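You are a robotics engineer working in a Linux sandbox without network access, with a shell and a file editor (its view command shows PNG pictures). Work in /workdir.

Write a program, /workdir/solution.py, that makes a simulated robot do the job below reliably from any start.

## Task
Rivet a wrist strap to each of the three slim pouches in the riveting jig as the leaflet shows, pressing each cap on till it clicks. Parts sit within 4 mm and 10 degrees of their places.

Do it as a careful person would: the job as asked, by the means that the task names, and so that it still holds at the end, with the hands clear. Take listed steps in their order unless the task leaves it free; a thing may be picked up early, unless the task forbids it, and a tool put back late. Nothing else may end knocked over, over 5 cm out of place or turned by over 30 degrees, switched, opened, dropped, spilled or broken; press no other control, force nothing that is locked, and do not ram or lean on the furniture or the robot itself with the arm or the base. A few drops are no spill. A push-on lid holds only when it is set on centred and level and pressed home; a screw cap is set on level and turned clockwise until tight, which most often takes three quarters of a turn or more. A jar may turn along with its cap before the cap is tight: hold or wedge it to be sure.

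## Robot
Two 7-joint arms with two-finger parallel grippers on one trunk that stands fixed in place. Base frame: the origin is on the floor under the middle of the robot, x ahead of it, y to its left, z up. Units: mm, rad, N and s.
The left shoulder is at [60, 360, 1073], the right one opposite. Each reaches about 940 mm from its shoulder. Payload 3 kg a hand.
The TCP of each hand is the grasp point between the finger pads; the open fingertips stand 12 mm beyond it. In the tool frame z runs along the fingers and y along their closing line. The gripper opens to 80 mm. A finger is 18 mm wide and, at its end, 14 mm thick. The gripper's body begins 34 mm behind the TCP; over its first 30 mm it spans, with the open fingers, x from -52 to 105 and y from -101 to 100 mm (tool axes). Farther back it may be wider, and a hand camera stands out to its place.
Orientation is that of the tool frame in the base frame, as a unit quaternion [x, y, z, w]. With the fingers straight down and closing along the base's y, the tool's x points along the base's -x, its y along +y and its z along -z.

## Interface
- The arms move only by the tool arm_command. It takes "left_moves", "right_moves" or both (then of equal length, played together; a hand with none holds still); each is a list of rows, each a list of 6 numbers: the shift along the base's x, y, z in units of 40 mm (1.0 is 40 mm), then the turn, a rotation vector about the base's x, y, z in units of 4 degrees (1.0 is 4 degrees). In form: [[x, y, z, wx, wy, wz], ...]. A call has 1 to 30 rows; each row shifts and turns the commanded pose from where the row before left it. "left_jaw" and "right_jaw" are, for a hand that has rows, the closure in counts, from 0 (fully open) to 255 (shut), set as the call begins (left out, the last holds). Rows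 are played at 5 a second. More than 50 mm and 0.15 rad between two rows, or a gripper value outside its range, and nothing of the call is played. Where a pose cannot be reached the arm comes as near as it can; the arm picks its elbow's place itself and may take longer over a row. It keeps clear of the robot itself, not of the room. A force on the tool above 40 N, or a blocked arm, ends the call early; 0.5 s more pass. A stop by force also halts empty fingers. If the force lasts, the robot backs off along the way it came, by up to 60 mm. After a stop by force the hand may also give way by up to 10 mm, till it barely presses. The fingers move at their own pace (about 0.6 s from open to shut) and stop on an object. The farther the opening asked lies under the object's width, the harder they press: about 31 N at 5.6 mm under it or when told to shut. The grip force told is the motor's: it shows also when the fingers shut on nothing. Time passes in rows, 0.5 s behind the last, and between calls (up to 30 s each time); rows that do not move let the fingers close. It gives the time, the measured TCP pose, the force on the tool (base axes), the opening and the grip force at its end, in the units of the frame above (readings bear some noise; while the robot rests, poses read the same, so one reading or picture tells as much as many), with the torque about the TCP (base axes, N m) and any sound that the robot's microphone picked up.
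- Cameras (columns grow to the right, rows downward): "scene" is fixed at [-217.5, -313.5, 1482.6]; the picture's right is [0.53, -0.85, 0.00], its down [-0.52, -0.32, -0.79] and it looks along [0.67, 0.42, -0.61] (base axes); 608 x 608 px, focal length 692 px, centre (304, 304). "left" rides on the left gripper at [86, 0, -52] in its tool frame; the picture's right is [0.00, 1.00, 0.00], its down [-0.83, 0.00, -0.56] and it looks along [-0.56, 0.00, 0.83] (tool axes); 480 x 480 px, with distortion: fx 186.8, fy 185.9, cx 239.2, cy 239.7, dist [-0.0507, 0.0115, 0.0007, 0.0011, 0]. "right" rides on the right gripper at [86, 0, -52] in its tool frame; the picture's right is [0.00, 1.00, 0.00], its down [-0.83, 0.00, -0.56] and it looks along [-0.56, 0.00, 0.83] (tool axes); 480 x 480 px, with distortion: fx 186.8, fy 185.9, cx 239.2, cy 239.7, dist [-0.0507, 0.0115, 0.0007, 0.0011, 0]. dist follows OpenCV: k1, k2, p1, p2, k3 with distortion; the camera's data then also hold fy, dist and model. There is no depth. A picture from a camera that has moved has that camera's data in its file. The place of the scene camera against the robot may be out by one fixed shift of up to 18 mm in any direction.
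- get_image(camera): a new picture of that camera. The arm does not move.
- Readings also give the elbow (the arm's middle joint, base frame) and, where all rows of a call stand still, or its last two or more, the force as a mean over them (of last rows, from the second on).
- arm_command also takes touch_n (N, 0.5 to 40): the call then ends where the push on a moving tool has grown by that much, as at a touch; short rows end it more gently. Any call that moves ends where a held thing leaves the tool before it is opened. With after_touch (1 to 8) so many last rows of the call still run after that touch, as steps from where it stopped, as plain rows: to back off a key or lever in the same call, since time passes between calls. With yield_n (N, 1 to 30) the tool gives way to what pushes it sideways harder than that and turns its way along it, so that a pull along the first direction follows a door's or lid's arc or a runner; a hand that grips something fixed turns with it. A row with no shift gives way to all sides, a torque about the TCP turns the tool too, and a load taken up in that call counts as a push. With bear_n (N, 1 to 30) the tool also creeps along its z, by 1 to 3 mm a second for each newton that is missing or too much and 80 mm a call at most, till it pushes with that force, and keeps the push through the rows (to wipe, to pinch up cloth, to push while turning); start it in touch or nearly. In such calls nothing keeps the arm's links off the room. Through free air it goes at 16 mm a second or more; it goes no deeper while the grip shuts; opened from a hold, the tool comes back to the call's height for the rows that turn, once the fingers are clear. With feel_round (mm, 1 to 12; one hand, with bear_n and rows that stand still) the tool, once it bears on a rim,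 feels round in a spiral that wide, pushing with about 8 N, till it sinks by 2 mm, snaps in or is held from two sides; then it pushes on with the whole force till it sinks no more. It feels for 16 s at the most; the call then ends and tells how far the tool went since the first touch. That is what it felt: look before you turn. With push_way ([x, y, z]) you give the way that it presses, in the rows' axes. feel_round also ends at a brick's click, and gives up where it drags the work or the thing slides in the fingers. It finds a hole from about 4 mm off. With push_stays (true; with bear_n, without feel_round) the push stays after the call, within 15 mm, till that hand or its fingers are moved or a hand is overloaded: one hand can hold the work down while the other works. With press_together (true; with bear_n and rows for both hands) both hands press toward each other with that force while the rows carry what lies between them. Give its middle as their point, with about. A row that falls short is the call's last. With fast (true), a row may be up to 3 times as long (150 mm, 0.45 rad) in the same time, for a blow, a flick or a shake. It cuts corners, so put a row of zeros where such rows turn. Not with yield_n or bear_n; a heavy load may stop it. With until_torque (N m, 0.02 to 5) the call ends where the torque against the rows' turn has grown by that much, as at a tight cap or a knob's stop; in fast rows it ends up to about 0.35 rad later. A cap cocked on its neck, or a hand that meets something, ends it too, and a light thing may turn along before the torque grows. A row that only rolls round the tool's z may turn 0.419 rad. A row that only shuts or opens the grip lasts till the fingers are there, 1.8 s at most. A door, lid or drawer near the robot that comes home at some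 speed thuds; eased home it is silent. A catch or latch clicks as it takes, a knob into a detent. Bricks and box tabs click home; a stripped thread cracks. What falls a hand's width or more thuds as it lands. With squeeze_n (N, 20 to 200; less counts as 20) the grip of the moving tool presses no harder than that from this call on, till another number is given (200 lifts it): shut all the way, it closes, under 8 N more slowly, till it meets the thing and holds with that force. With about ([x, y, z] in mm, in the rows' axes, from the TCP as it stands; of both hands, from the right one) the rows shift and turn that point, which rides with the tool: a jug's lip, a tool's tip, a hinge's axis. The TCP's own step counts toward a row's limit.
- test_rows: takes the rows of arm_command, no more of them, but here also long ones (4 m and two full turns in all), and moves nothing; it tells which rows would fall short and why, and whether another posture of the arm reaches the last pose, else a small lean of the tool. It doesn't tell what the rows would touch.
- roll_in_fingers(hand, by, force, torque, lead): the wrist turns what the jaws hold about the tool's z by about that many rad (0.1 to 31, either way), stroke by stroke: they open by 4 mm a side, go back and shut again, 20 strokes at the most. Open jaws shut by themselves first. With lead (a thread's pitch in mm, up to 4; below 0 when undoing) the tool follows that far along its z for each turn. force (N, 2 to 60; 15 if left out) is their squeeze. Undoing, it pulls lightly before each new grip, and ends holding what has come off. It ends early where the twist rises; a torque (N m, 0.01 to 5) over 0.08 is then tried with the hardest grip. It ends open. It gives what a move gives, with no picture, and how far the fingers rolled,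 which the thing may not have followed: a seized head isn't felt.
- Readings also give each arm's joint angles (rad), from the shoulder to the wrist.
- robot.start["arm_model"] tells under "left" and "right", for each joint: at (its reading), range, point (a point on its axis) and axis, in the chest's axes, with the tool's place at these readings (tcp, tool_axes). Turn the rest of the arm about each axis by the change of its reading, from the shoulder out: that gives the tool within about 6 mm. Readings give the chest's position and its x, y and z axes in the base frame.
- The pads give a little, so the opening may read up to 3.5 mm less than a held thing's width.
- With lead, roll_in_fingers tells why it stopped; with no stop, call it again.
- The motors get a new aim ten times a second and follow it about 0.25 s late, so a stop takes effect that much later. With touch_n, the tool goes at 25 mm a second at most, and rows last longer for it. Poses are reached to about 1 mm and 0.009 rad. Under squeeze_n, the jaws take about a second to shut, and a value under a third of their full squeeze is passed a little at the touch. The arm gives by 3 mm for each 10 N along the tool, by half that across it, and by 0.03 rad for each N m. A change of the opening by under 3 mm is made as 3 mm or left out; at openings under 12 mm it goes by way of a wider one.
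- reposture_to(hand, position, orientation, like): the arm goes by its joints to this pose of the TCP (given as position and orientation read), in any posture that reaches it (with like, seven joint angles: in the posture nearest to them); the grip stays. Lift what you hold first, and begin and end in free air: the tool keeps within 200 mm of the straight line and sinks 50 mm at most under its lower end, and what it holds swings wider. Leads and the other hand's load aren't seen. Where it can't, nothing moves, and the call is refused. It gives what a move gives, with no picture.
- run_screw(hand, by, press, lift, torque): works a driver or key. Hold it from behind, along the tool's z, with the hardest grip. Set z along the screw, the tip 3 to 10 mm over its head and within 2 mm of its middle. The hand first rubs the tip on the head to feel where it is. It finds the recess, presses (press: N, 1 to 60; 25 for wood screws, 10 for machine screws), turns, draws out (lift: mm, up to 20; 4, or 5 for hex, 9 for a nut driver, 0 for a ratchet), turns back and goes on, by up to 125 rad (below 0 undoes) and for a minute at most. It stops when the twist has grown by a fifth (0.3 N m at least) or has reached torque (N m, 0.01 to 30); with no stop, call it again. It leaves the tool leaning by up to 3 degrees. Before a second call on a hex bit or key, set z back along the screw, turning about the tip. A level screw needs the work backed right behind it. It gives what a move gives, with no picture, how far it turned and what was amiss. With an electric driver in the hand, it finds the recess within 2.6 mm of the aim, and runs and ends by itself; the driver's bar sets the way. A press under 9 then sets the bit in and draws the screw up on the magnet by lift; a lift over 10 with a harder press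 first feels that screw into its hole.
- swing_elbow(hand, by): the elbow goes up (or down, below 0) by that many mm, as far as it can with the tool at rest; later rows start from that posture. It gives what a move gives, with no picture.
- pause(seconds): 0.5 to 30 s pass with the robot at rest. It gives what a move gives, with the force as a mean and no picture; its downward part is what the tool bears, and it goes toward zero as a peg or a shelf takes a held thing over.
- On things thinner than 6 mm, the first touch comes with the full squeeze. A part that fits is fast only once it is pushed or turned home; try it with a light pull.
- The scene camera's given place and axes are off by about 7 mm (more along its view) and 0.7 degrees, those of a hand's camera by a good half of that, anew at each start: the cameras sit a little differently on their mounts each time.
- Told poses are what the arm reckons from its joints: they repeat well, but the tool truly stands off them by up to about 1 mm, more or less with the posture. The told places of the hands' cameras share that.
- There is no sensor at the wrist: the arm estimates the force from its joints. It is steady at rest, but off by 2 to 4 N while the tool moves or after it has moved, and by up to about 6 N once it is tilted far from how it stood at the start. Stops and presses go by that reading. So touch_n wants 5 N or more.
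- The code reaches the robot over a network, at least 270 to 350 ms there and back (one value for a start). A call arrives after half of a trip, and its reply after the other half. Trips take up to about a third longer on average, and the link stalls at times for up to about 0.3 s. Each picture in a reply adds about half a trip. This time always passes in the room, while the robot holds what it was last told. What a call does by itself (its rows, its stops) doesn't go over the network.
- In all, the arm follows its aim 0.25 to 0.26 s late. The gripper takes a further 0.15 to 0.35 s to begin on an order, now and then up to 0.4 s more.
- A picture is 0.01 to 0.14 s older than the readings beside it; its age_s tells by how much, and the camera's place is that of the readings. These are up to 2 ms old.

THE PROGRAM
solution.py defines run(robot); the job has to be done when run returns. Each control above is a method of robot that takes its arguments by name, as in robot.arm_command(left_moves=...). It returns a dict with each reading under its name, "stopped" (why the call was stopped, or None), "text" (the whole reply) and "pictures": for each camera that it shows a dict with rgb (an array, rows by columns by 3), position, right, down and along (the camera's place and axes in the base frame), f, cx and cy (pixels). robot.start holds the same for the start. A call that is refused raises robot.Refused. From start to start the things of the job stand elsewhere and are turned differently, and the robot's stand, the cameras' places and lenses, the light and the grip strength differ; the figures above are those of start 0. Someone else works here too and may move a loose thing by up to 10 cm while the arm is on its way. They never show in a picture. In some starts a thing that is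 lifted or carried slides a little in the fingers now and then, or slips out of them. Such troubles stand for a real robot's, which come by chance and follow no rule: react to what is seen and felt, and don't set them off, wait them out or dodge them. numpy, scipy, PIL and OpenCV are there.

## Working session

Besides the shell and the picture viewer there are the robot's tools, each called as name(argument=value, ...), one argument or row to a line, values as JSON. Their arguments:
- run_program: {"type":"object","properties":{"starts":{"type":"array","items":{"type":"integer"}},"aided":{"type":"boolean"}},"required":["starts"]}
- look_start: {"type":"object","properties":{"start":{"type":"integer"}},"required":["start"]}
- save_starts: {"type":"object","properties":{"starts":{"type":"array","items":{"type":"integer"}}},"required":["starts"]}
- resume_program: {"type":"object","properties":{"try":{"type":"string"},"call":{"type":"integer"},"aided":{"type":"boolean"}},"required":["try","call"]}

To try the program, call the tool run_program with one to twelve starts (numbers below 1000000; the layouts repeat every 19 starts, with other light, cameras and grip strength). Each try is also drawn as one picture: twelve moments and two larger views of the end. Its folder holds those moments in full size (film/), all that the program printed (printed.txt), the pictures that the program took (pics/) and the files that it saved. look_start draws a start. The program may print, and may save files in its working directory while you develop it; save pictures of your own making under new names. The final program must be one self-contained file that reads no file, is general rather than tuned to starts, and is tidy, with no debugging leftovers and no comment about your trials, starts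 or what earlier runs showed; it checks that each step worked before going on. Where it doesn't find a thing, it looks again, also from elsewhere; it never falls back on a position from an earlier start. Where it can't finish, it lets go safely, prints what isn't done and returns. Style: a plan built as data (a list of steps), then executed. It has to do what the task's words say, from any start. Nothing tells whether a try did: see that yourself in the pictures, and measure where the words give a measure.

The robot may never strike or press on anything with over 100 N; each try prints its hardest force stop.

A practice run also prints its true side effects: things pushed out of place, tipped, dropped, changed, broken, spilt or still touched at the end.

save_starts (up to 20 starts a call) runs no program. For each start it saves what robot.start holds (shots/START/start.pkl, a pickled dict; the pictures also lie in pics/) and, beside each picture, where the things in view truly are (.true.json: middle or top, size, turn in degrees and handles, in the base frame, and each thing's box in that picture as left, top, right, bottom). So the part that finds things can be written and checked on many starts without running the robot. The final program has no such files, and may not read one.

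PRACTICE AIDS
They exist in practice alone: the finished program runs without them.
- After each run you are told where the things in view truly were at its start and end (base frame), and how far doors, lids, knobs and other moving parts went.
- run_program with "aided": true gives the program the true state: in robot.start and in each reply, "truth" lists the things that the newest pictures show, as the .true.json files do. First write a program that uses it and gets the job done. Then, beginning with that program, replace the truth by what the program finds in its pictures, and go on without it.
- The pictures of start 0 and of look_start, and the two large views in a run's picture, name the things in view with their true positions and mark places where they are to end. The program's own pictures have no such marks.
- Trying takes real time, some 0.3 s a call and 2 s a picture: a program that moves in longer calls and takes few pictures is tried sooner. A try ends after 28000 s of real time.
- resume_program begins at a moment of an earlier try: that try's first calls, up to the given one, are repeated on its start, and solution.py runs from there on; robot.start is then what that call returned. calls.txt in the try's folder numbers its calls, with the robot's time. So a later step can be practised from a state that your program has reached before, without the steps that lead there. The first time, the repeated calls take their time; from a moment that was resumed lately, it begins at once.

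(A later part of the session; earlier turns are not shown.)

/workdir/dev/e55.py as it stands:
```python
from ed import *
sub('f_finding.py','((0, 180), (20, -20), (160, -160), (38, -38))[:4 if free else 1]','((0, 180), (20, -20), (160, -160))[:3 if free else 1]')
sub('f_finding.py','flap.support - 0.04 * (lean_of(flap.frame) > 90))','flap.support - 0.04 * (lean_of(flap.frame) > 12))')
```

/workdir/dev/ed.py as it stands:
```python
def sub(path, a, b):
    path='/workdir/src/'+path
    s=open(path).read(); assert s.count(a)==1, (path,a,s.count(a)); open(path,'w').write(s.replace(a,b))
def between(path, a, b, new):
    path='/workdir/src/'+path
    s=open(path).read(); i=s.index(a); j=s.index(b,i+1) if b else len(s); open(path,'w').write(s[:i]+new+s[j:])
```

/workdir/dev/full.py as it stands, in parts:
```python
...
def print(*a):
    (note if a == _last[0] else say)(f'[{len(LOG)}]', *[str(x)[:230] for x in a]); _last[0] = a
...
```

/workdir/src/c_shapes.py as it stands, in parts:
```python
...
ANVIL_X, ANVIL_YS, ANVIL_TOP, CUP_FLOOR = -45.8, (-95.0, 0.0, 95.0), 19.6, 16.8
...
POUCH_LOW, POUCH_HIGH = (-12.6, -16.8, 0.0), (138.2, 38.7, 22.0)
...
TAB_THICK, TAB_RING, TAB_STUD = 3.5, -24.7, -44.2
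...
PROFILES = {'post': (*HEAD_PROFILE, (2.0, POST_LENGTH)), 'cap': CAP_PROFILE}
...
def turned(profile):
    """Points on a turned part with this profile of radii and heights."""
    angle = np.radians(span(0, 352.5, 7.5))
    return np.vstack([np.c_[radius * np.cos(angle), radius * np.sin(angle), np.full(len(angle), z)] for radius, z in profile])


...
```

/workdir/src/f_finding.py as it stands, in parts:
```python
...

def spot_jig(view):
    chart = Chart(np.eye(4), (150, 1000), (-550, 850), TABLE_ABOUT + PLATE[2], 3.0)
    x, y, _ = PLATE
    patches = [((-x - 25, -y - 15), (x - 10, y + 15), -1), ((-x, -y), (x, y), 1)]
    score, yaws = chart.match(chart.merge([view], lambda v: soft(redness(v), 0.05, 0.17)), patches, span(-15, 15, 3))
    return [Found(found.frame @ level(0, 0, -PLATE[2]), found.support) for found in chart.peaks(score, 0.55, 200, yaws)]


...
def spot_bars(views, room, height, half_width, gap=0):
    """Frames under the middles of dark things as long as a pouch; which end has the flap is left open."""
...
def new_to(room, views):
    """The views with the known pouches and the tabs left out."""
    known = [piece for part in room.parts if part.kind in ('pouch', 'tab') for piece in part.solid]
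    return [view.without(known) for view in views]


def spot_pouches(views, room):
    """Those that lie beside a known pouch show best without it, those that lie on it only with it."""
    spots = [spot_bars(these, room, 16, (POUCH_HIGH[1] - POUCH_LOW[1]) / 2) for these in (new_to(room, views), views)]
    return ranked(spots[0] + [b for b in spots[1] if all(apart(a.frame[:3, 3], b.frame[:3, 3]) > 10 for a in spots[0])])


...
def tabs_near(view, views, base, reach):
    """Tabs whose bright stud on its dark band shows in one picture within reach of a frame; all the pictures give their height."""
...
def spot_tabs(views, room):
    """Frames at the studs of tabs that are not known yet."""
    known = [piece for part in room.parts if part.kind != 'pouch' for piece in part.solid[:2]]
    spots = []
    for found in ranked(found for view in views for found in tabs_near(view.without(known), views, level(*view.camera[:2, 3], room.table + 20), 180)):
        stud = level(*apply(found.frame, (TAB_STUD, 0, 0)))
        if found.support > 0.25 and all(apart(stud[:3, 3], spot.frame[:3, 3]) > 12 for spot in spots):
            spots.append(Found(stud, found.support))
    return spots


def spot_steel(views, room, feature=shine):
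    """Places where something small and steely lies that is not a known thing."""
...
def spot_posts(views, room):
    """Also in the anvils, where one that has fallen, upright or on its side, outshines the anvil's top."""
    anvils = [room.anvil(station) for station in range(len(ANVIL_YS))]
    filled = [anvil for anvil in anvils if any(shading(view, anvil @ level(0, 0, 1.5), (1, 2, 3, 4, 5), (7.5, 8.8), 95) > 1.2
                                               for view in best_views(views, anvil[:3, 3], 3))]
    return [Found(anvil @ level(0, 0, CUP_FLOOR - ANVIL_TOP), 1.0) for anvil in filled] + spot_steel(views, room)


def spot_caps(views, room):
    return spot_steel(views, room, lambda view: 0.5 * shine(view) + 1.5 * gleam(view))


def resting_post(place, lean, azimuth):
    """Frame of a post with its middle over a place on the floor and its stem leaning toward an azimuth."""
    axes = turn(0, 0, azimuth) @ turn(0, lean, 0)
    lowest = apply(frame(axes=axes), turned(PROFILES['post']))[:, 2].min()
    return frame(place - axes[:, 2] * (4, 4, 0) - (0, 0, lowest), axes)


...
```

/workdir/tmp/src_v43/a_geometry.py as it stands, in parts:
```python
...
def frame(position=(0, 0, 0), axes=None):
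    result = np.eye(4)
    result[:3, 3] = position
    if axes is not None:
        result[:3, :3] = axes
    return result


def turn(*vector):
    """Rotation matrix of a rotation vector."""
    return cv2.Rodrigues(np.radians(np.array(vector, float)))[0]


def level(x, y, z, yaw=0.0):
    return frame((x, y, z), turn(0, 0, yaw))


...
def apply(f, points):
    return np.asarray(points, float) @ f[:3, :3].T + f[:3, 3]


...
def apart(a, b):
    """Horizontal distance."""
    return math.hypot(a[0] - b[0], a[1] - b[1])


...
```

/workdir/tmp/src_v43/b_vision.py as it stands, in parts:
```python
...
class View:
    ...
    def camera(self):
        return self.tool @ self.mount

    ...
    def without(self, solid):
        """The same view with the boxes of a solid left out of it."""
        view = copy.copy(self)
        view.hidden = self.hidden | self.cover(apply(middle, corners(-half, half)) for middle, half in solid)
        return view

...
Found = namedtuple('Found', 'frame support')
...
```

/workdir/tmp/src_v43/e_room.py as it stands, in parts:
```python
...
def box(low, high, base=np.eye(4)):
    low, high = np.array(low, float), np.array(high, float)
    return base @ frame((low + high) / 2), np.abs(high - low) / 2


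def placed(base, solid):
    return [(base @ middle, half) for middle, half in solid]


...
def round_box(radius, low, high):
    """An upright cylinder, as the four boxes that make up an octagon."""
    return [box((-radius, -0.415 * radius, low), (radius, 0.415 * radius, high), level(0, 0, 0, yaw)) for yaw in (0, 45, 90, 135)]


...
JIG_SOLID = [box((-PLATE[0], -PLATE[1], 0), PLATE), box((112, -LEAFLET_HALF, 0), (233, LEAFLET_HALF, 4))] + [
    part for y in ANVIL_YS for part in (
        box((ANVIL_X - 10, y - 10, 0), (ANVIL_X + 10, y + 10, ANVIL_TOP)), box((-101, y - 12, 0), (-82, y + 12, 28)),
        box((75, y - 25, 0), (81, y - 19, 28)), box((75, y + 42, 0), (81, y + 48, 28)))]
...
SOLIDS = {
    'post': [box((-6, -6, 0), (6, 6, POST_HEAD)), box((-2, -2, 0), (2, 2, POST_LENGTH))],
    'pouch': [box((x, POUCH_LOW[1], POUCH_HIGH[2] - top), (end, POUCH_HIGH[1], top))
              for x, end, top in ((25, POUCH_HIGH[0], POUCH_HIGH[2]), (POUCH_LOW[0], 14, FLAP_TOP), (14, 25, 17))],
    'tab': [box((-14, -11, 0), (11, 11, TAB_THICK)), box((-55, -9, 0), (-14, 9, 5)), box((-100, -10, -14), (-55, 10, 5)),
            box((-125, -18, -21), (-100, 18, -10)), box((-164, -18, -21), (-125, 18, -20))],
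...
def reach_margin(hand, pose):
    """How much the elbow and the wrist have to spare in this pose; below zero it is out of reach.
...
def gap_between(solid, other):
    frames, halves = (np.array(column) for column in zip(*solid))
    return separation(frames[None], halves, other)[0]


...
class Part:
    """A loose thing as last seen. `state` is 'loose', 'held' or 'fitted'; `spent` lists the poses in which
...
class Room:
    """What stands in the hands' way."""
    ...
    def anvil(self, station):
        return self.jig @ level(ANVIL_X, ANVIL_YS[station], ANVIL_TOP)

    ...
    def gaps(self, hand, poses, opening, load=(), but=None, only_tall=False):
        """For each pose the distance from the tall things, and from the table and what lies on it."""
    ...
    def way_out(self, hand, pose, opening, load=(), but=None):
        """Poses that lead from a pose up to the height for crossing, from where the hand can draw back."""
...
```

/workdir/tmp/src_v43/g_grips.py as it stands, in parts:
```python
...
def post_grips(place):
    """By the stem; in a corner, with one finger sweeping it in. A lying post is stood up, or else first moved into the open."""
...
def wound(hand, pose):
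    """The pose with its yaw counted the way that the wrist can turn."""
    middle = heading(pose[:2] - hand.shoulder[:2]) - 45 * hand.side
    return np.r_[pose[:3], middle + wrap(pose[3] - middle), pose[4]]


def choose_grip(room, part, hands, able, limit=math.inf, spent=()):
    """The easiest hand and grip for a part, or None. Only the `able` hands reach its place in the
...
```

```bash
cd /workdir/dev && python - <<'EOF'
from ed import *
sub('f_finding.py','''    return [Found(anvil @ level(0, 0, CUP_FLOOR - ANVIL_TOP), 1.0) for anvil in filled] + spot_steel(views, room)
''','''    gleaming = [spot for spot in spot_caps(views, room) if spot.support > 0.4]
    return [Found(anvil @ level(0, 0, CUP_FLOOR - ANVIL_TOP), 1.0) for anvil in filled] + pooled(spot_steel(views, room) + gleaming)
''')
sub('f_finding.py','''    spots = [spot_bars(these, room, 16, (POUCH_HIGH[1] - POUCH_LOW[1]) / 2) for these in (new_to(room, views), views)]
    return ranked(spots[0] + [b for b in spots[1] if all(apart(a.frame[:3, 3], b.frame[:3, 3]) > 10 for a in spots[0])])
''','''    return pooled(spot for these in (new_to(room, views), views) for spot in spot_bars(these, room, 16, (POUCH_HIGH[1] - POUCH_LOW[1]) / 2))
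''')
sub('f_finding.py','''    spots = []
    for found in ranked(found for view in views for found in tabs_near(view.without(known), views, level(*view.camera[:2, 3], room.table + 20), 180)):
        stud = level(*apply(found.frame, (TAB_STUD, 0, 0)))
        if found.support > 0.25 and all(apart(stud[:3, 3], spot.frame[:3, 3]) > 12 for spot in spots):
            spots.append(Found(stud, found.support))
    return spots
''','''    tabs = (found for view in views for found in tabs_near(view.without(known), views, level(*view.camera[:2, 3], room.table + 20), 180))
    return pooled(Found(level(*apply(place, (TAB_STUD, 0, 0))), support) for place, support in tabs if support > 0.25)
''')
sub('f_finding.py','''def spot_jig(view):''','''def pooled(spots):
    """The spots in falling order, without those that lie close to a better one."""
    kept = []
    for spot in ranked(spots):
        if all(apart(spot.frame[:3, 3], better.frame[:3, 3]) > 12 for better in kept):
            kept.append(spot)
    return kept


def spot_jig(view):''')
EOF
sed -n 1,24p ../src/e_room.py; sed -n 60,128p ../src/e_room.py; sed -n 1,60p ../src/d_hand.py
```

```text
# ---------------------------------------------------------------- keeping clear
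# A solid is a list of boxes; a box is the frame at its middle and its half sizes.

def box(low, high, base=np.eye(4)):
    low, high = np.array(low, float), np.array(high, float)
    return base @ frame((low + high) / 2), np.abs(high - low) / 2


def placed(base, solid):
    return [(base @ middle, half) for middle, half in solid]


def bottom(solid):
    return min(middle[2, 3] - np.abs(middle[2, :3]) @ half for middle, half in solid)


def summit(solid):
    return max(middle[2, 3] + np.abs(middle[2, :3]) @ half for middle, half in solid)


def round_box(radius, low, high):
    """An upright cylinder, as the four boxes that make up an octagon."""
SIDESTEPS = ((0, 0), (15, 0), (35, 0), (0, 25), (0, 50), (5, 75), (0, 100))
FINGER_STEPS = ((9, 0, 14.3, -6, FINGERTIP), (10.5, 7, 21, -18, -6), (10.5, 10, 30, -36, -18))
WRIST_BACK, WRIST_OFFSET, WRIST_HALF = 207.0, 88.0, (58.0, 135.0, 58.0)


def finger_solid(opening):
    return [box((-x, side * (opening / 2 + inner), top), (x, side * (opening / 2 + outer), tip))
            for x, inner, outer, top, tip in FINGER_STEPS for side in (1, -1)]


def hand_solid(opening):
    return HAND_SOLID + finger_solid(opening)


def wrist_frame(hand, tool):
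    """Where the forearm ends; y runs along the axis of the joint there."""
    flange = apply(tool, (0, 0, -WRIST_BACK))
    axis = unit(np.cross(tool[:3, 2], (hand.shoulder - flange) * (1, 1, 0)))
    inward = np.cross(axis, tool[:3, 2])
    return frame(flange + WRIST_OFFSET * inward, np.c_[inward, axis, tool[:3, 2]])


def is_flipping(pose):
    """Whether the fingers are nearly level, as for tipping a pouch over."""
    return pose[4] < -50


def reach_margin(hand, pose):
    """How much the elbow and the wrist have to spare in this pose; below zero it is out of reach.
    Nearly level fingers cannot point away from the shoulder."""
    arm = wrist_frame(hand, tool_frame(pose))[:3, 3] - hand.shoulder
    length, twist = np.linalg.norm(arm), (pose[3] - heading(arm)) * hand.side
    sideways = 3 * (abs(twist) - 55) if is_flipping(pose) else math.inf
    return min(length - 215, 695 - length, 3 * (twist + 200), 3 * (110 - twist), sideways)


def separation(frames, halves, solid):
    """For each of a stack of solids a lower bound on its distance from another solid."""
    others, sizes = np.array([middle for middle, _ in solid]), np.array([half for _, half in solid])
    axes = frames[:, :, None, :3, :3].swapaxes(-1, -2)
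    cosines = axes @ others[:, :3, :3]
    offset = (axes @ (others[:, :3, 3] - frames[:, :, None, :3, 3])[..., None])[..., 0]
    a, b, spread = halves[:, None, :, None], sizes[:, None, :], np.abs(cosines)
    faces = np.maximum(np.abs(offset) - a[..., 0] - (spread * b).sum(-1),
                       np.abs((offset[..., None] * cosines).sum(-2)) - sizes - (spread * a).sum(-2))
    one, two = [1, 2, 0], [2, 0, 1]
    edges = (np.abs(offset[..., two, None] * cosines[..., one, :] - offset[..., one, None] * cosines[..., two, :])
             - a[..., one, :] * spread[..., two, :] - a[..., two, :] * spread[..., one, :]
             - b[..., one] * spread[..., two] - b[..., two] * spread[..., one]) / np.sqrt(np.maximum(1 - spread ** 2, 1e-4))
    return np.maximum(faces.max(-1), np.where(spread < 0.999, edges, -np.inf).max((-1, -2))).min((1, 2))


def gap_between(solid, other):
    frames, halves = (np.array(column) for column in zip(*solid))
    return separation(frames[None], halves, other)[0]


def near(solid, point, radius):
    """The boxes of a solid that come within a horizontal distance of a point."""
    return [(middle, half) for middle, half in solid if apart(middle[:3, 3], point) - np.linalg.norm(half) < radius]


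def distinct(way):
    return way[:1] + [b for a, b in zip(way, way[1:]) if np.linalg.norm(b - a) > 0.01]


class Part:
    """A loose thing as last seen. `state` is 'loose', 'held' or 'fitted'; `spent` lists the poses in which
    taking it or setting it down failed. A part that cannot be taken is `doubted`: it may be something else."""


# ---------------------------------------------------------------- the hands

class Trouble(Exception):
    """A step did not go as planned and has to be tried anew."""


OPEN = 80.0
STILL = np.zeros(6)
EASY_POSTURE = [-0.64, -0.6, 0.0, 2.8, 0.0, 0.9, -0.64]


class Hand:
    """One arm with its gripper and camera. Poses are (x, y, z, yaw, tilt). `offset` makes the two
    arms agree on places; `held` is the frame, in the tool's, of the `part` in the fingers."""

    def __init__(self, robot, name):
        self.robot, self.name = robot, name
        self.side = 1 if name == 'left' else -1
        self.shoulder = np.array([60.0, 360.0 * self.side, 1073.0])
        self.mount = NOMINAL_MOUNT
        self.offset, self.bias = np.zeros(3), np.zeros(3)
        self.part, self.grip, self.held = None, None, None
        self.reply, self.clicks = robot.start, 0
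        self.angles = np.zeros(2)
        self.adopt_orientation()
        self.setback = self.told_setback(robot.start['pictures'][name])

    def told_setback(self, picture):
        """By how much the told camera is off its drawn place along its view, beyond the arm's own error."""
        along = apply(inverse(self.tool @ NOMINAL_MOUNT), picture['position'])[2]
        return along if abs(along) > 1.5 else 0.0

    def reading(self, what):
        return np.array(self.reply[f'{self.name}_{what}'], float)

    @property
    def tool(self):
        return frame(self.reading('position') + self.bias, Rotation.from_quat(self.reading('orientation')).as_matrix())

    @property
    def pose(self):
        return np.r_[self.tool[:3, 3], self.angles]

    @property
    def opening(self):
        return float(self.reading('gripper_width'))

    @property
    def load(self):
        return placed(self.held, SOLIDS[self.part.kind]) if self.part else []

    @property
    def dropped(self):
        return self.part is not None and self.opening < max(self.grip.width - 4, self.grip.width / 2)

    @property
    def twisted(self):
        """Whether the upper arm has rolled so far that its joints may run into their ends."""
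```

```bash
cd /workdir/dev && cat > t134.py <<'EOF'
from ps import *
from multiprocessing import Pool
import time,sys
class H:
    def __init__(s,side): s.side=side; s.name='left' if side>0 else 'right'; s.shoulder=np.array([60,360*side,1073.]); s.pose=np.array([330,560*side,1000,0,0.])
L,R=H(1),H(-1)
def one(seed):
    rng=np.random.default_rng(seed)
    room=Room(level(rng.choice([465,515,565,615]),rng.choice([65,115,165,215,265]),740)); st=rng.integers(3)
    a=room.anvil(st)[:3,3]
    while True:
        r,ph,az=rng.uniform(12,34),rng.uniform(0,360),rng.uniform(0,360)
        place=resting_post(np.r_[a[:2],750]+turn(0,0,ph)@(r,0,0),109,az)
        pts=apply(place,turned(PROFILES['post']))
        if np.linalg.norm(pts[:,:2]-a[:2],axis=1).min()>10 and gap_between(placed(place,SOLIDS['post']),placed(room.jig,[b for b in JIG_SOLID[1:] if abs(b[0][0,3]-ANVIL_X)>1]))>0: break
    part=Part('post',place); room.parts.append(part)
    hands=sorted((L,R),key=lambda h:apart(h.shoulder,a)); t0=time.time()
    c=choose_grip(room,part,hands,hands)
    return round(np.linalg.norm(pts[:,:2]-a[:2],axis=1).min()-10,1),c and round(c[1].grade,1),time.time()-t0
if __name__=='__main__':
    with Pool(2) as P: O=P.map(one,range(200))
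    for lo,hi in ((0,2),(2,5),(5,10),(10,30)):
        print(lo,hi,sorted(Counter(g for d,g,t in O if lo<=d<hi).items(),key=str))
    print('time',np.percentile([t for d,g,t in O],[50,90,100]))
EOF
python t134.py; python - <<'EOF'
from ed import *
sub('e_room.py',"        box((ANVIL_X - 10, y - 10, 0), (ANVIL_X + 10, y + 10, ANVIL_TOP)), box((-101","        *placed(level(ANVIL_X, y, 0), round_box(10.5, 0, ANVIL_TOP)), box((-101")
EOF
python t134.py
```

```text
0 2 [(1, 5), (2.0, 2), (2.1, 3), (2.3, 2), (None, 14)]
2 5 [(1, 8), (2.0, 6), (2.1, 1), (2.2, 2), (2.3, 5), (None, 17)]
5 10 [(1, 12), (2.0, 16), (2.1, 6), (2.2, 2), (2.3, 3), (None, 20)]
10 30 [(1, 27), (2.0, 10), (2.1, 5), (2.2, 6), (2.3, 6), (None, 22)]
time [0.03 0.05 0.06]
0 2 [(1, 5), (2.0, 3), (2.1, 3), (2.3, 1), (None, 14)]
2 5 [(1, 7), (2.0, 7), (2.2, 2), (2.3, 5), (None, 18)]
5 10 [(1, 14), (2.0, 15), (2.1, 7), (2.2, 3), (2.3, 3), (None, 17)]
10 30 [(1, 26), (2.0, 12), (2.1, 5), (2.2, 7), (2.3, 5), (None, 21)]
time [0.02 0.05 0.07]
```

```bash
cd /workdir/dev && python - <<'EOF'
from ed import *
sub('e_room.py',"        *placed(level(ANVIL_X, y, 0), round_box(10.5, 0, ANVIL_TOP)), box((-101","        box((ANVIL_X - 10, y - 10, 0), (ANVIL_X + 10, y + 10, ANVIL_TOP)), box((-101")
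EOF
cat > t135.py <<'EOF'
from t134 import *
n=0
for seed in range(200):
    rng=np.random.default_rng(seed)
    room=Room(level(rng.choice([465,515,565,615]),rng.choice([65,115,165,215,265]),740)); st=rng.integers(3)
    a=room.anvil(st)[:3,3]
    r,ph,az=rng.uniform(28,34),rng.uniform(0,360),rng.uniform(0,360)
    place=resting_post(np.r_[a[:2],750]+turn(0,0,ph)@(r,0,0),109,az)
    part=Part('post',place); room.parts.append(part)
    hands=sorted((L,R),key=lambda h:apart(h.shoulder,a))
    if choose_grip(room,part,hands,hands) is None:
        n+=1; print(room.jig[:2,3],st,'ph',round(ph),'az',round(az))
        for g in list(post_grips(place))[:4]:
            p=wound(hands[0],g.pose); t,l=room.gaps(hands[0],[p],g.opening,(),part); print('    ',p.round(),'reach',round(reach_margin(hands[0],p)),t.round(1),l.round(1),room.way_out(hands[0],p,g.opening,(),part) is not None)
        if n>7: break
EOF
python t135.py
```

```text
[515. 165.] 1 ph 135 az 355
     [449. 186. 766.  -5.  45.] reach 183 [12.1] [-1.2] True
     [ 448.  186.  766. -185.  -28.] reach 106 [53.9] [-0.9] True
     [458. 186. 763.  -5.   0.] reach 147 [131.] [-7.2] True
     [ 458.  186.  763. -185.    0.] reach 117 [77.] [-7.2] True
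[565. 165.] 2 ph 125 az 224
     [ 502.  283.  766. -136.   45.] reach 128 [125.4] [-8.6] True
     [503. 283. 766.  44. -28.] reach 128 [117.5] [-8.7] True
     [ 495.  276.  763. -136.    0.] reach 155 [109.3] [-8.6] True
     [495. 276. 763.  44.   0.] reach 155 [109.3] [-8.6] True
[615. 115.] 0 ph 188 az 147
     [ 540.   16.  766. -213.   45.] reach 70 [152.3] [-4.] True
     [541.  16. 766. -33. -28.] reach 233 [142.9] [-3.6] True
     [ 532.   22.  763. -213.    0.] reach 69 [112.1] [-10.8] True
     [532.  22. 763. -33.   0.] reach 192 [133.9] [-10.8] True
[515. 115.] 2 ph 182 az 203
     [ 437.  208.  766. -157.   45.] reach 84 [162.2] [-6.7] True
     [438. 209. 766.  23. -28.] reach 83 [159.7] [-6.4] True
     [ 428.  205.  763. -157.    0.] reach 113 [109.3] [-12.5] True
     [428. 205. 763.  23.   0.] reach 113 [150.1] [-12.5] True
[465. 215.] 0 ph 116 az 335
     [407. 145. 766. -25.  45.] reach 194 [18.5] [-0.5] True
     [ 406.  146.  766. -205.  -28.] reach 76 [53.3] [-0.1] True
     [416. 141. 763. -25.   0.] reach 130 [112.7] [-8.6] True
     [ 416.  141.  763. -205.    0.] reach 80 [75.1] [-8.6] True
[565. 265.] 1 ph 170 az 244
     [ 487.  270.  766. -116.   45.] reach 157 [116.9] [-11.4] True
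     [488. 271. 766.  64. -28.] reach 65 [112.2] [-10.2] True
     [ 483.  261.  763. -116.    0.] reach 146 [106.] [-14.9] True
     [483. 261. 763.  64.   0.] reach 99 [106.] [-14.9] True
[615. 165.] 1 ph 92 az 212
     [ 568.  198.  766. -148.   45.] reach 196 [127.7] [-6.6] True
     [568. 199. 766.  32. -28.] reach 158 [118.2] [-2.4] True
     [ 559.  193.  763. -148.    0.] reach 211 [85.9] [-6.6] True
     [559. 193. 763.  32.   0.] reach 179 [109.2] [-6.6] True
[515.  65.] 1 ph 145 az 246
     [ 442.   83.  766. -114.   45.] reach 235 [111.3] [-6.1] True
     [442.  84. 766.  66. -28.] reach -11 [106.9] [-6.7] True
     [ 438.   75.  763. -114.    0.] reach 184 [101.] [-7.] True
     [438.  75. 763.  66.   0.] reach 21 [101.] [-7.] True
```

```bash
cd /workdir; ls src dev tmp | head -150; wc -l src/*; cat src/g_grips.py
```

```text
dev:
base.py
cal4.pkl
caps.py
cl.py
cs.py
data.py
dl.py
drops.py
dv.py
dv2.py
e1.py
e2.py
e3.py
e30.py
e31.py
e32.py
e33.py
e4.py
e40.py
e41.py
e50.py
e51.py
e52.py
e53.py
e54.py
e55.py
e56.py
e57.py
e58.py
ed.py
ed24.py
ed25.py
ed26.py
ed27.py
ends.py
ex.py
final.py
flip.py
full.py
geo.py
inject.py
lay.py
lib.py
misgrip.py
mk.sh
mkcaps.py
mkcaps2.py
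mkcaps3.py
mkdrops.py
mkres.py
mkset.py
nt.sh
ov.py
posts.py
pouches.py
ps.py
rec.py
resume.py
s1.py
s2.py
sv.py
t1.py
t10.py
t100.py
t101.py
t102.py
t103.py
t104.py
t105.py
t106.py
t107.py
t108.py
t109.py
t11.py
t110.py
t111.py
t112.py
t113.py
t114.py
t115.py
t116.py
t117.py
t118.py
t119.py
t12.py
t120.py
t121.py
t122.py
t123.py
t124.py
t125.py
t126.py
t127.py
t128.py
t129.py
t13.py
t130.py
t131.py
t132.py
t133.py
t134.py
t135.py
t14.py
t15.py
t16.py
t17.py
t18.py
t19.py
t2.py
t20.py
t21.py
t22.py
t23.py
t24.py
t25.py
t26.py
t27.py
t28.py
t29.py
t3.py
t30.py
t31.py
t32.py
t33.py
t34.py
t35.py
t36.py
t37.py
t38.py
t39.py
t4.py
t40.py
t41.py
t42.py
t43.py
t44.py
t45.py
t46.py
t47.py
t48.py
t49.py
t5.py
t50.py
t51.py
t52.py
t6.py
t60.py
t61.py
t62.py
    92 src/a_geometry.py
   269 src/b_vision.py
   193 src/c_shapes.py
   185 src/d_hand.py
   270 src/e_room.py
   371 src/f_finding.py
   219 src/g_grips.py
   527 src/h_job.py
    55 src/y_plan.py
  2181 total


# ---------------------------------------------------------------- grips

Grip = namedtuple('Grip', 'pose opening width grade')
Grip.__doc__ = """A way to take a part, with the jaws' opening before and their width on it. `grade`
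tells how often the part has then to be set down and taken anew before it can go into the jig; a
fraction more marks an awkward grip."""

YAWS = sorted(span(-120, 120, 10), key=abs)
LEAST_TILT, MOST_TILT = {'post': -30, 'pouch': -70, 'tab': -30, 'cap': -46}, 48
FLIPPING_GRIP = (15, 45, 108, 0)
LEVEL = {'post': 5, 'pouch': 5, 'tab': 3.5, 'cap': 12}
STEM_WIDTH, HEAD_WIDTH, CAP_WIDTH, POUCH_WIDTH = 3.4, 11.0, 11.7, 46.5
# Where along a tab it can be held, and its width there.
TAB_HOLDS = ((-1, 20.8), (5, 20.8), (8.5, 20.8), (-8, 20.8), (TAB_RING, 17), (-20, 17), (-29, 17), (-32, 17), (TAB_STUD, 7.5), (-49, 7.5))


def post_grips(place):
    """By the stem; in a corner, with one finger sweeping it in. A lying post is stood up, or else first moved into the open."""
    lean, azimuth = lean_of(place), heading(place[:3, 2])
    head, stem, tip = apply(place, [(0, 0, 2), (0, 0, POST_HEAD + 2), (0, 0, POST_LENGTH)])
    if lean < 10:
        for yaw in YAWS:
            yield Grip(pose_at(stem, (5, 0, FINGERTIP), yaw), 20, STEM_WIDTH, 0)
        for along, aside, tilt, yaw in itertools.product((0, -5), (0, 15, -15, 34, -34), (-3, -6, -10, -20), span(-40, 40, 5)):
            yield Grip(pose_at(stem, (along, aside, FINGERTIP), yaw, tilt), min(OPEN, 20 + 2 * abs(aside)), STEM_WIDTH, 1)
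    elif lean < 70:
        for side, tilt in itertools.product((1, -1), (0, 10, 20, 30)):
            above_head = apply(place, (0, 0, POST_HEAD + 1 + abs(lean - tilt) / 10))
            yield Grip(pose_at(above_head, (side * (4 - tilt / 5), 0, FINGERTIP), azimuth + 90 - 90 * side, side * tilt), 22, STEM_WIDTH, 1)
    else:
        yield Grip(pose_at(head, (-5, 0, 8.7), azimuth, 45), 24, HEAD_WIDTH, 1)
        yield Grip(pose_at(head, (3, 0, 9.3), azimuth + 180, -28), 24, HEAD_WIDTH, 1)
        under = np.r_[tip[:2], bottom(placed(place, SOLIDS['post']))]
        for askew, half_turn in itertools.product((0, 10, -10, 20, -20, 30, -30), (0, 180)):
            pose = pose_at(under, (0, 0, FINGERTIP + 1), azimuth + half_turn + askew)
            yield Grip(pose, 18 + abs(askew) / 10, STEM_WIDTH, 2 + abs(askew) / 100)


def pouch_grips(place):
    """Across the body; for the jig, from the flap's end, where the camera sees the hole. One that
    lies on its face is taken by the far end, so that the hand can tip it over its flap."""
    for choice in [*itertools.product((15, 19), (0, -20, 20, 40), (55, 75, 95, 35, 115, 25), (0, 180)), FLIPPING_GRIP]:
        height, tilt, along, half_turn = choice
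        middle = apply(place, (along, POUCH_MIDDLE[1], POUCH_HIGH[2] / 2))
        pose = np.r_[middle + (0, 0, height - POUCH_HIGH[2] / 2 + abs(tilt) / 15), yaw_of(place) + half_turn, tilt]
        grade = 1 + (choice != FLIPPING_GRIP) if lean_of(place) > 90 else int(choice != (15, 0, 55, 0) or lean_of(place) > 1)
        yield Grip(pose, 53 + height, POUCH_WIDTH, grade)


def tab_grips(place):
    """Across the head; where there is no room for that, by the ring or the band."""
    lowest = bottom(placed(place, SOLIDS['tab'][:1]))
    for (along, width), spare, half_turn in itertools.product(TAB_HOLDS, (11, 6.5), (0, 180)):
        x, y, z = apply(place, (along, 0, 0))
        pose = pose_at((x, y, max(lowest, z - 2.5)), (0, 0, FINGERTIP + 0.6), yaw_of(place) + half_turn)
        yield Grip(pose, width + spare, width, int((along, half_turn) != (-1, 0) or lean_of(place) > 9))


def cap_grips(place):
    """By its rim. A toppled cap gets a quarter turn, twice if it lies on its dome, or is first moved into the open."""
    lean, azimuth, middle = lean_of(place), heading(place[:3, 2]), apply(place, (0, 0, 2.4))
    if lean < 50:
        for along, tilt, rise, yaw in itertools.product((0, -4, 4), (0, -15), (0, 2), YAWS):
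            pose = pose_at(place[:3, 3], (along, 0, FINGERTIP + 0.8 + rise - tilt / 8), yaw, tilt)
            yield Grip(pose, 26 + rise, CAP_WIDTH, int(any((along, tilt, rise, lean > 1))))
    elif lean < 135:
        yield Grip(pose_at(middle, (-3, 0, 10.2), azimuth, 45), 24, CAP_WIDTH, 1)
        yield Grip(pose_at(middle, (3, 0, 9.3), azimuth + 180, -28), 24, CAP_WIDTH, 1)
        for quarter, width in enumerate((CAP_WIDTH, CAP_TOP - 1) * 2):
            yield Grip(pose_at(middle, (0, 0, FINGERTIP - 4), azimuth + 90 * quarter), 24, width, 2)
    else:
        for yaw in span(-165, 180, 15):
            yield Grip(pose_at(middle, (-3.2, 0, 11.2), yaw, 45), 24, CAP_WIDTH, 1)
            yield Grip(pose_at(middle, (0, 0, FINGERTIP - 3.5), yaw), 24, CAP_WIDTH, 2)


Kind = namedtuple('Kind', 'spot mark settle views height backs least shape spread grips centre')
Kind.__doc__ = """How a part is found: `spot` gives places where its `mark` may be, and `settle` its frame from so
many `views`, taken from this `height` and these distances, at `least` with this support. How it is measured from
nearby: its `shape` and the `spread` of the fit. How it is taken: its `grips`, which bring its `centre` midway
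between the fingers."""
NEAR_FIRST, FAR_FIRST = (15, 70, 110, 150), (70, 100, 45, 150, 15)
KINDS = {
    'post': Kind(spot_posts, (0, 0, 4), settle_post, 3, 105, NEAR_FIRST, 0.5, post_shape, FLAT, post_grips, (0, 0, 8)),
    'pouch': Kind(spot_pouches, (*POUCH_MIDDLE, 0), settle_pouch, 2, 150, FAR_FIRST, 0.5,
                  pouch_shape, FLAT_TURNING, pouch_grips, (*POUCH_MIDDLE, 0)),
    'tab': Kind(spot_tabs, (TAB_STUD, 0, 0), settle_tab, 2, 120, NEAR_FIRST, 0.32, lying_tab_shape, FLAT_TURNING, tab_grips, (0, 0, 0)),
    'cap': Kind(spot_caps, (0, 0, 2.4), settle_cap, 3, 105, NEAR_FIRST, 0.55, cap_shape, FLAT, cap_grips, (0, 0, 2.4)),
}


def footprint(part):
    """A level frame under a part's mark, at the height of its underside."""
    return level(*apply(part.frame, KINDS[part.kind].mark)[:2], bottom(part.solid[:2]), yaw_of(part.frame))


def lay(room, part, place):
    """Note where a part was seen. If it lies nearly level, or nearly on the floor, it is taken to do so exactly."""
    middle = apply(place, (*KINDS[part.kind].centre[:2], 0))
    part.frame = level(*place[:2, 3], middle[2], yaw_of(place)) if lean_of(place) < LEVEL[part.kind] else place
    if part.kind in PROFILES:
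        lowest = apply(part.frame, turned(PROFILES[part.kind]))[:, 2].min()
    else:
        lowest = bottom(part.solid[:1]) if lean_of(part.frame) < 10 else math.inf
    gap = lowest - room.floor(middle, part)
    if (-1.5 if part.kind == 'cap' else -3.5) < gap < 2.5:
        part.frame = frame((0, 0, -gap)) @ part.frame


def wound(hand, pose):
    """The pose with its yaw counted the way that the wrist can turn."""
    middle = heading(pose[:2] - hand.shoulder[:2]) - 45 * hand.side
    return np.r_[pose[:3], middle + wrap(pose[3] - middle), pose[4]]


def choose_grip(room, part, hands, able, limit=math.inf, spent=()):
    """The easiest hand and grip for a part, or None. Only the `able` hands reach its place in the
    jig. Setting the part down once counts 10 toward the limit, a tight place up to 25; without a
    limit, the hand may go where it has next to no room."""
    options = []
    for rank, hand in enumerate(hands):
        grips = [grip._replace(pose=wound(hand, grip.pose), grade=max(grip.grade, int(hand not in able)))
                 for grip in KINDS[part.kind].grips(part.frame) if 10 * grip.grade < limit]
        gaps = room.gaps(hand, [grip.pose for grip in grips], 40, only_tall=True) if grips else []
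        for grip, gap in zip(grips, gaps):
            effort = (10 * grip.grade + 1.2 * max(0, 20 - gap) + 0.05 * max(0, 80 - reach_margin(hand, grip.pose)) + rank
                      + 0.01 * (abs(grip.pose[3]) + abs(grip.pose[4])) + 0.1 * abs(grip.opening - grips[0].opening)
                      + 8 * sum(hand is used and np.abs(grip.pose - pose).max() < 8 for used, pose in spent))
            if effort < limit and gap > -1.5:
                options.append((effort, hand, grip))
    for tall, low in ((2.5, 0.3 if spent else 2.5), (-1.5, 0.3))[:1 + (limit == math.inf)]:
        for _, hand, grip in sorted(options, key=lambda option: option[0]):
            if room.allows(hand, grip.pose, grip.opening, (), part, tall, low):
                return hand, grip
    return None


def has_grip(room, part, place, hands, able, limit=math.inf):
    """Whether a part could be taken if it lay at this place."""
    before, part.frame = part.frame, place
    choice = choose_grip(room, part, hands, able, limit)
    part.frame = before
    return choice is not None


def choose_slide(room, part, hands, able):
    """For a part that has no room round it: a hand, a pose with the shut fingers on its top, and
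    a shift that slides it to where it can be taken; else None."""
    start, others = part.frame, room.things(but=part)
    frames, halves = (np.array(column) for column in zip(*placed(level(0, 0, 2) @ start, SOLIDS[part.kind][:2])))
    top = np.r_[apply(start, KINDS[part.kind].centre)[:2], frames[0, 2, 3] + halves[0, 2] - 2]
    for distance, azimuth in itertools.product((15, 30, 50), yaw_of(start) + span(0, 330, 30)):
        shift = np.r_[turn(0, 0, azimuth)[:2, 0] * distance, 0, 0, 0]
        gaps = separation(np.array([frame(share * shift[:3]) @ frames for share in span(0, 1, 0.2)]), halves, others)
        better = gaps.min() > min(gaps[0] - 0.5, 0) and has_grip(room, part, frame(shift[:3]) @ start, hands, able)
        for hand, yaw, ahead in itertools.product(hands, (0, 90, -90, 180), (0, 4, 8)) if better else ():
            pose = wound(hand, pose_at(top + ahead * unit(shift[:3]), (0, 0, FINGERTIP), yaw_of(start) + yaw))
            if all(room.allows(hand, pose + share * shift, 0, (), part, tall=5, low=1) for share in (0, 0.5, 1)):
                return hand, pose, shift
    return None


def choose_sweep(room, hands, place):
    """For a pouch that stands on its edge: a hand and the poses between which its shut fingers push it over; else None."""
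    def space(side):
        return gap_between(placed(place @ level(-POUCH_MIDDLE[0], 45 * side - POUCH_MIDDLE[1], 12), SOLIDS['pouch']), room.things())

    for side, hand, yaw in itertools.product(sorted((1, -1), key=space, reverse=True), hands, (0, 180, 90, -90)):
        ends = [wound(hand, pose_at(apply(place, (0, side * y, 42)), (0, 0, FINGERTIP), yaw_of(place) + yaw)) for y in (-50, 25)]
        if abs(ends[0][3] - ends[1][3]) < 1 and all(room.allows(hand, pose, 0, tall=12) for pose in ends):
            return (hand, *ends)
    return None


def level_tilt(part, held):
    """The tilt that comes nearest to making a held part upright."""
    return float(np.clip(math.degrees(math.atan2(held[0, 2], -held[2, 2])), LEAST_TILT[part.kind], MOST_TILT))


def withdrawn(pose, rise):
    """Where the open fingers go from a part: up, or back if it has to fall over toward the hand."""
    return np.r_[apply(tool_frame(pose), (0, 0, -70)), pose[3:]] if is_flipping(pose) else raised(pose, rise)


def is_free(room, part, place):
    """Whether a part could lie at this place on the table, well apart from the other things."""
    pieces = placed(place, SOLIDS[part.kind])
    points = np.vstack([apply(inverse(room.jig) @ middle, corners(-half, half))[:, :2] for middle, half in pieces])
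    low, high = np.transpose(TABLE_TOP)
    return (points > low + 25).all() and (points < high - 25).all() and gap_between(pieces, room.things(but=part)) > 25


def choose_rest(room, hand, hands, able):
    """A pose that sets the held part down where it can be taken in a better grip, and its frame there.
    A lying post may roll a little. To give a cap a quarter turn, the camera has to dip past the table's edge."""
    part, held, grip, load = hand.part, hand.held, hand.grip, hand.load[:2]
    tilt = level_tilt(part, held) if grip.grade < 2 else grip.pose[4]
    lowest = (finger_solid if part.kind == 'cap' else hand_solid)(grip.opening) + load
    height = room.table - bottom(placed(tool_frame((0, 0, 0, 0, tilt)), lowest))
    resting = tool_frame((0, 0, 0, 0, tilt)) @ held
    twist, righted = yaw_of(resting), grip.grade < 2 and (part.kind != 'cap' or lean_of(resting) < 45)
    swings = (0, 35, -35) if part.kind == 'post' and not righted else (0,)
    yaws = sorted(span(-180, 165, 15), key=lambda yaw: yaw ** 2 + wrap(yaw + twist) ** 2)
    spots = sorted(apply(room.jig, grid(span(-170, 50, 20), span(-430, 610, 20), [0])), key=lambda spot: apart(spot, hand.pose))
    for choosy, spot, yaw in itertools.product((True, False), spots, yaws):
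        pose = wound(hand, np.r_[spot[:2], height, yaw, tilt])
        if any(np.abs(pose - tried).max() < 40 for _, tried in part.spent):
            continue
        rest = tool_frame(pose) @ held
        if righted:
            rest = level(*rest[:2, 3], room.table, yaw_of(rest))
        if reach_margin(hand, pose) > 40 and is_free(room, part, rest) and room.allows(hand, raised(pose, 8), grip.opening, load, part, low=8) \
                and room.allows(hand, withdrawn(pose, 25), grip.opening, (), part, tall=10):
            rolled = [frame(rest[:3, 3], turn(0, 0, swing) @ rest[:3, :3]) for swing in swings]
            if not choosy or all(has_grip(room, part, place, hands, able, 4 if righted else 14) for place in rolled):
                return pose, rest
    raise Trouble(f'no free spot for the {part.kind}')
```

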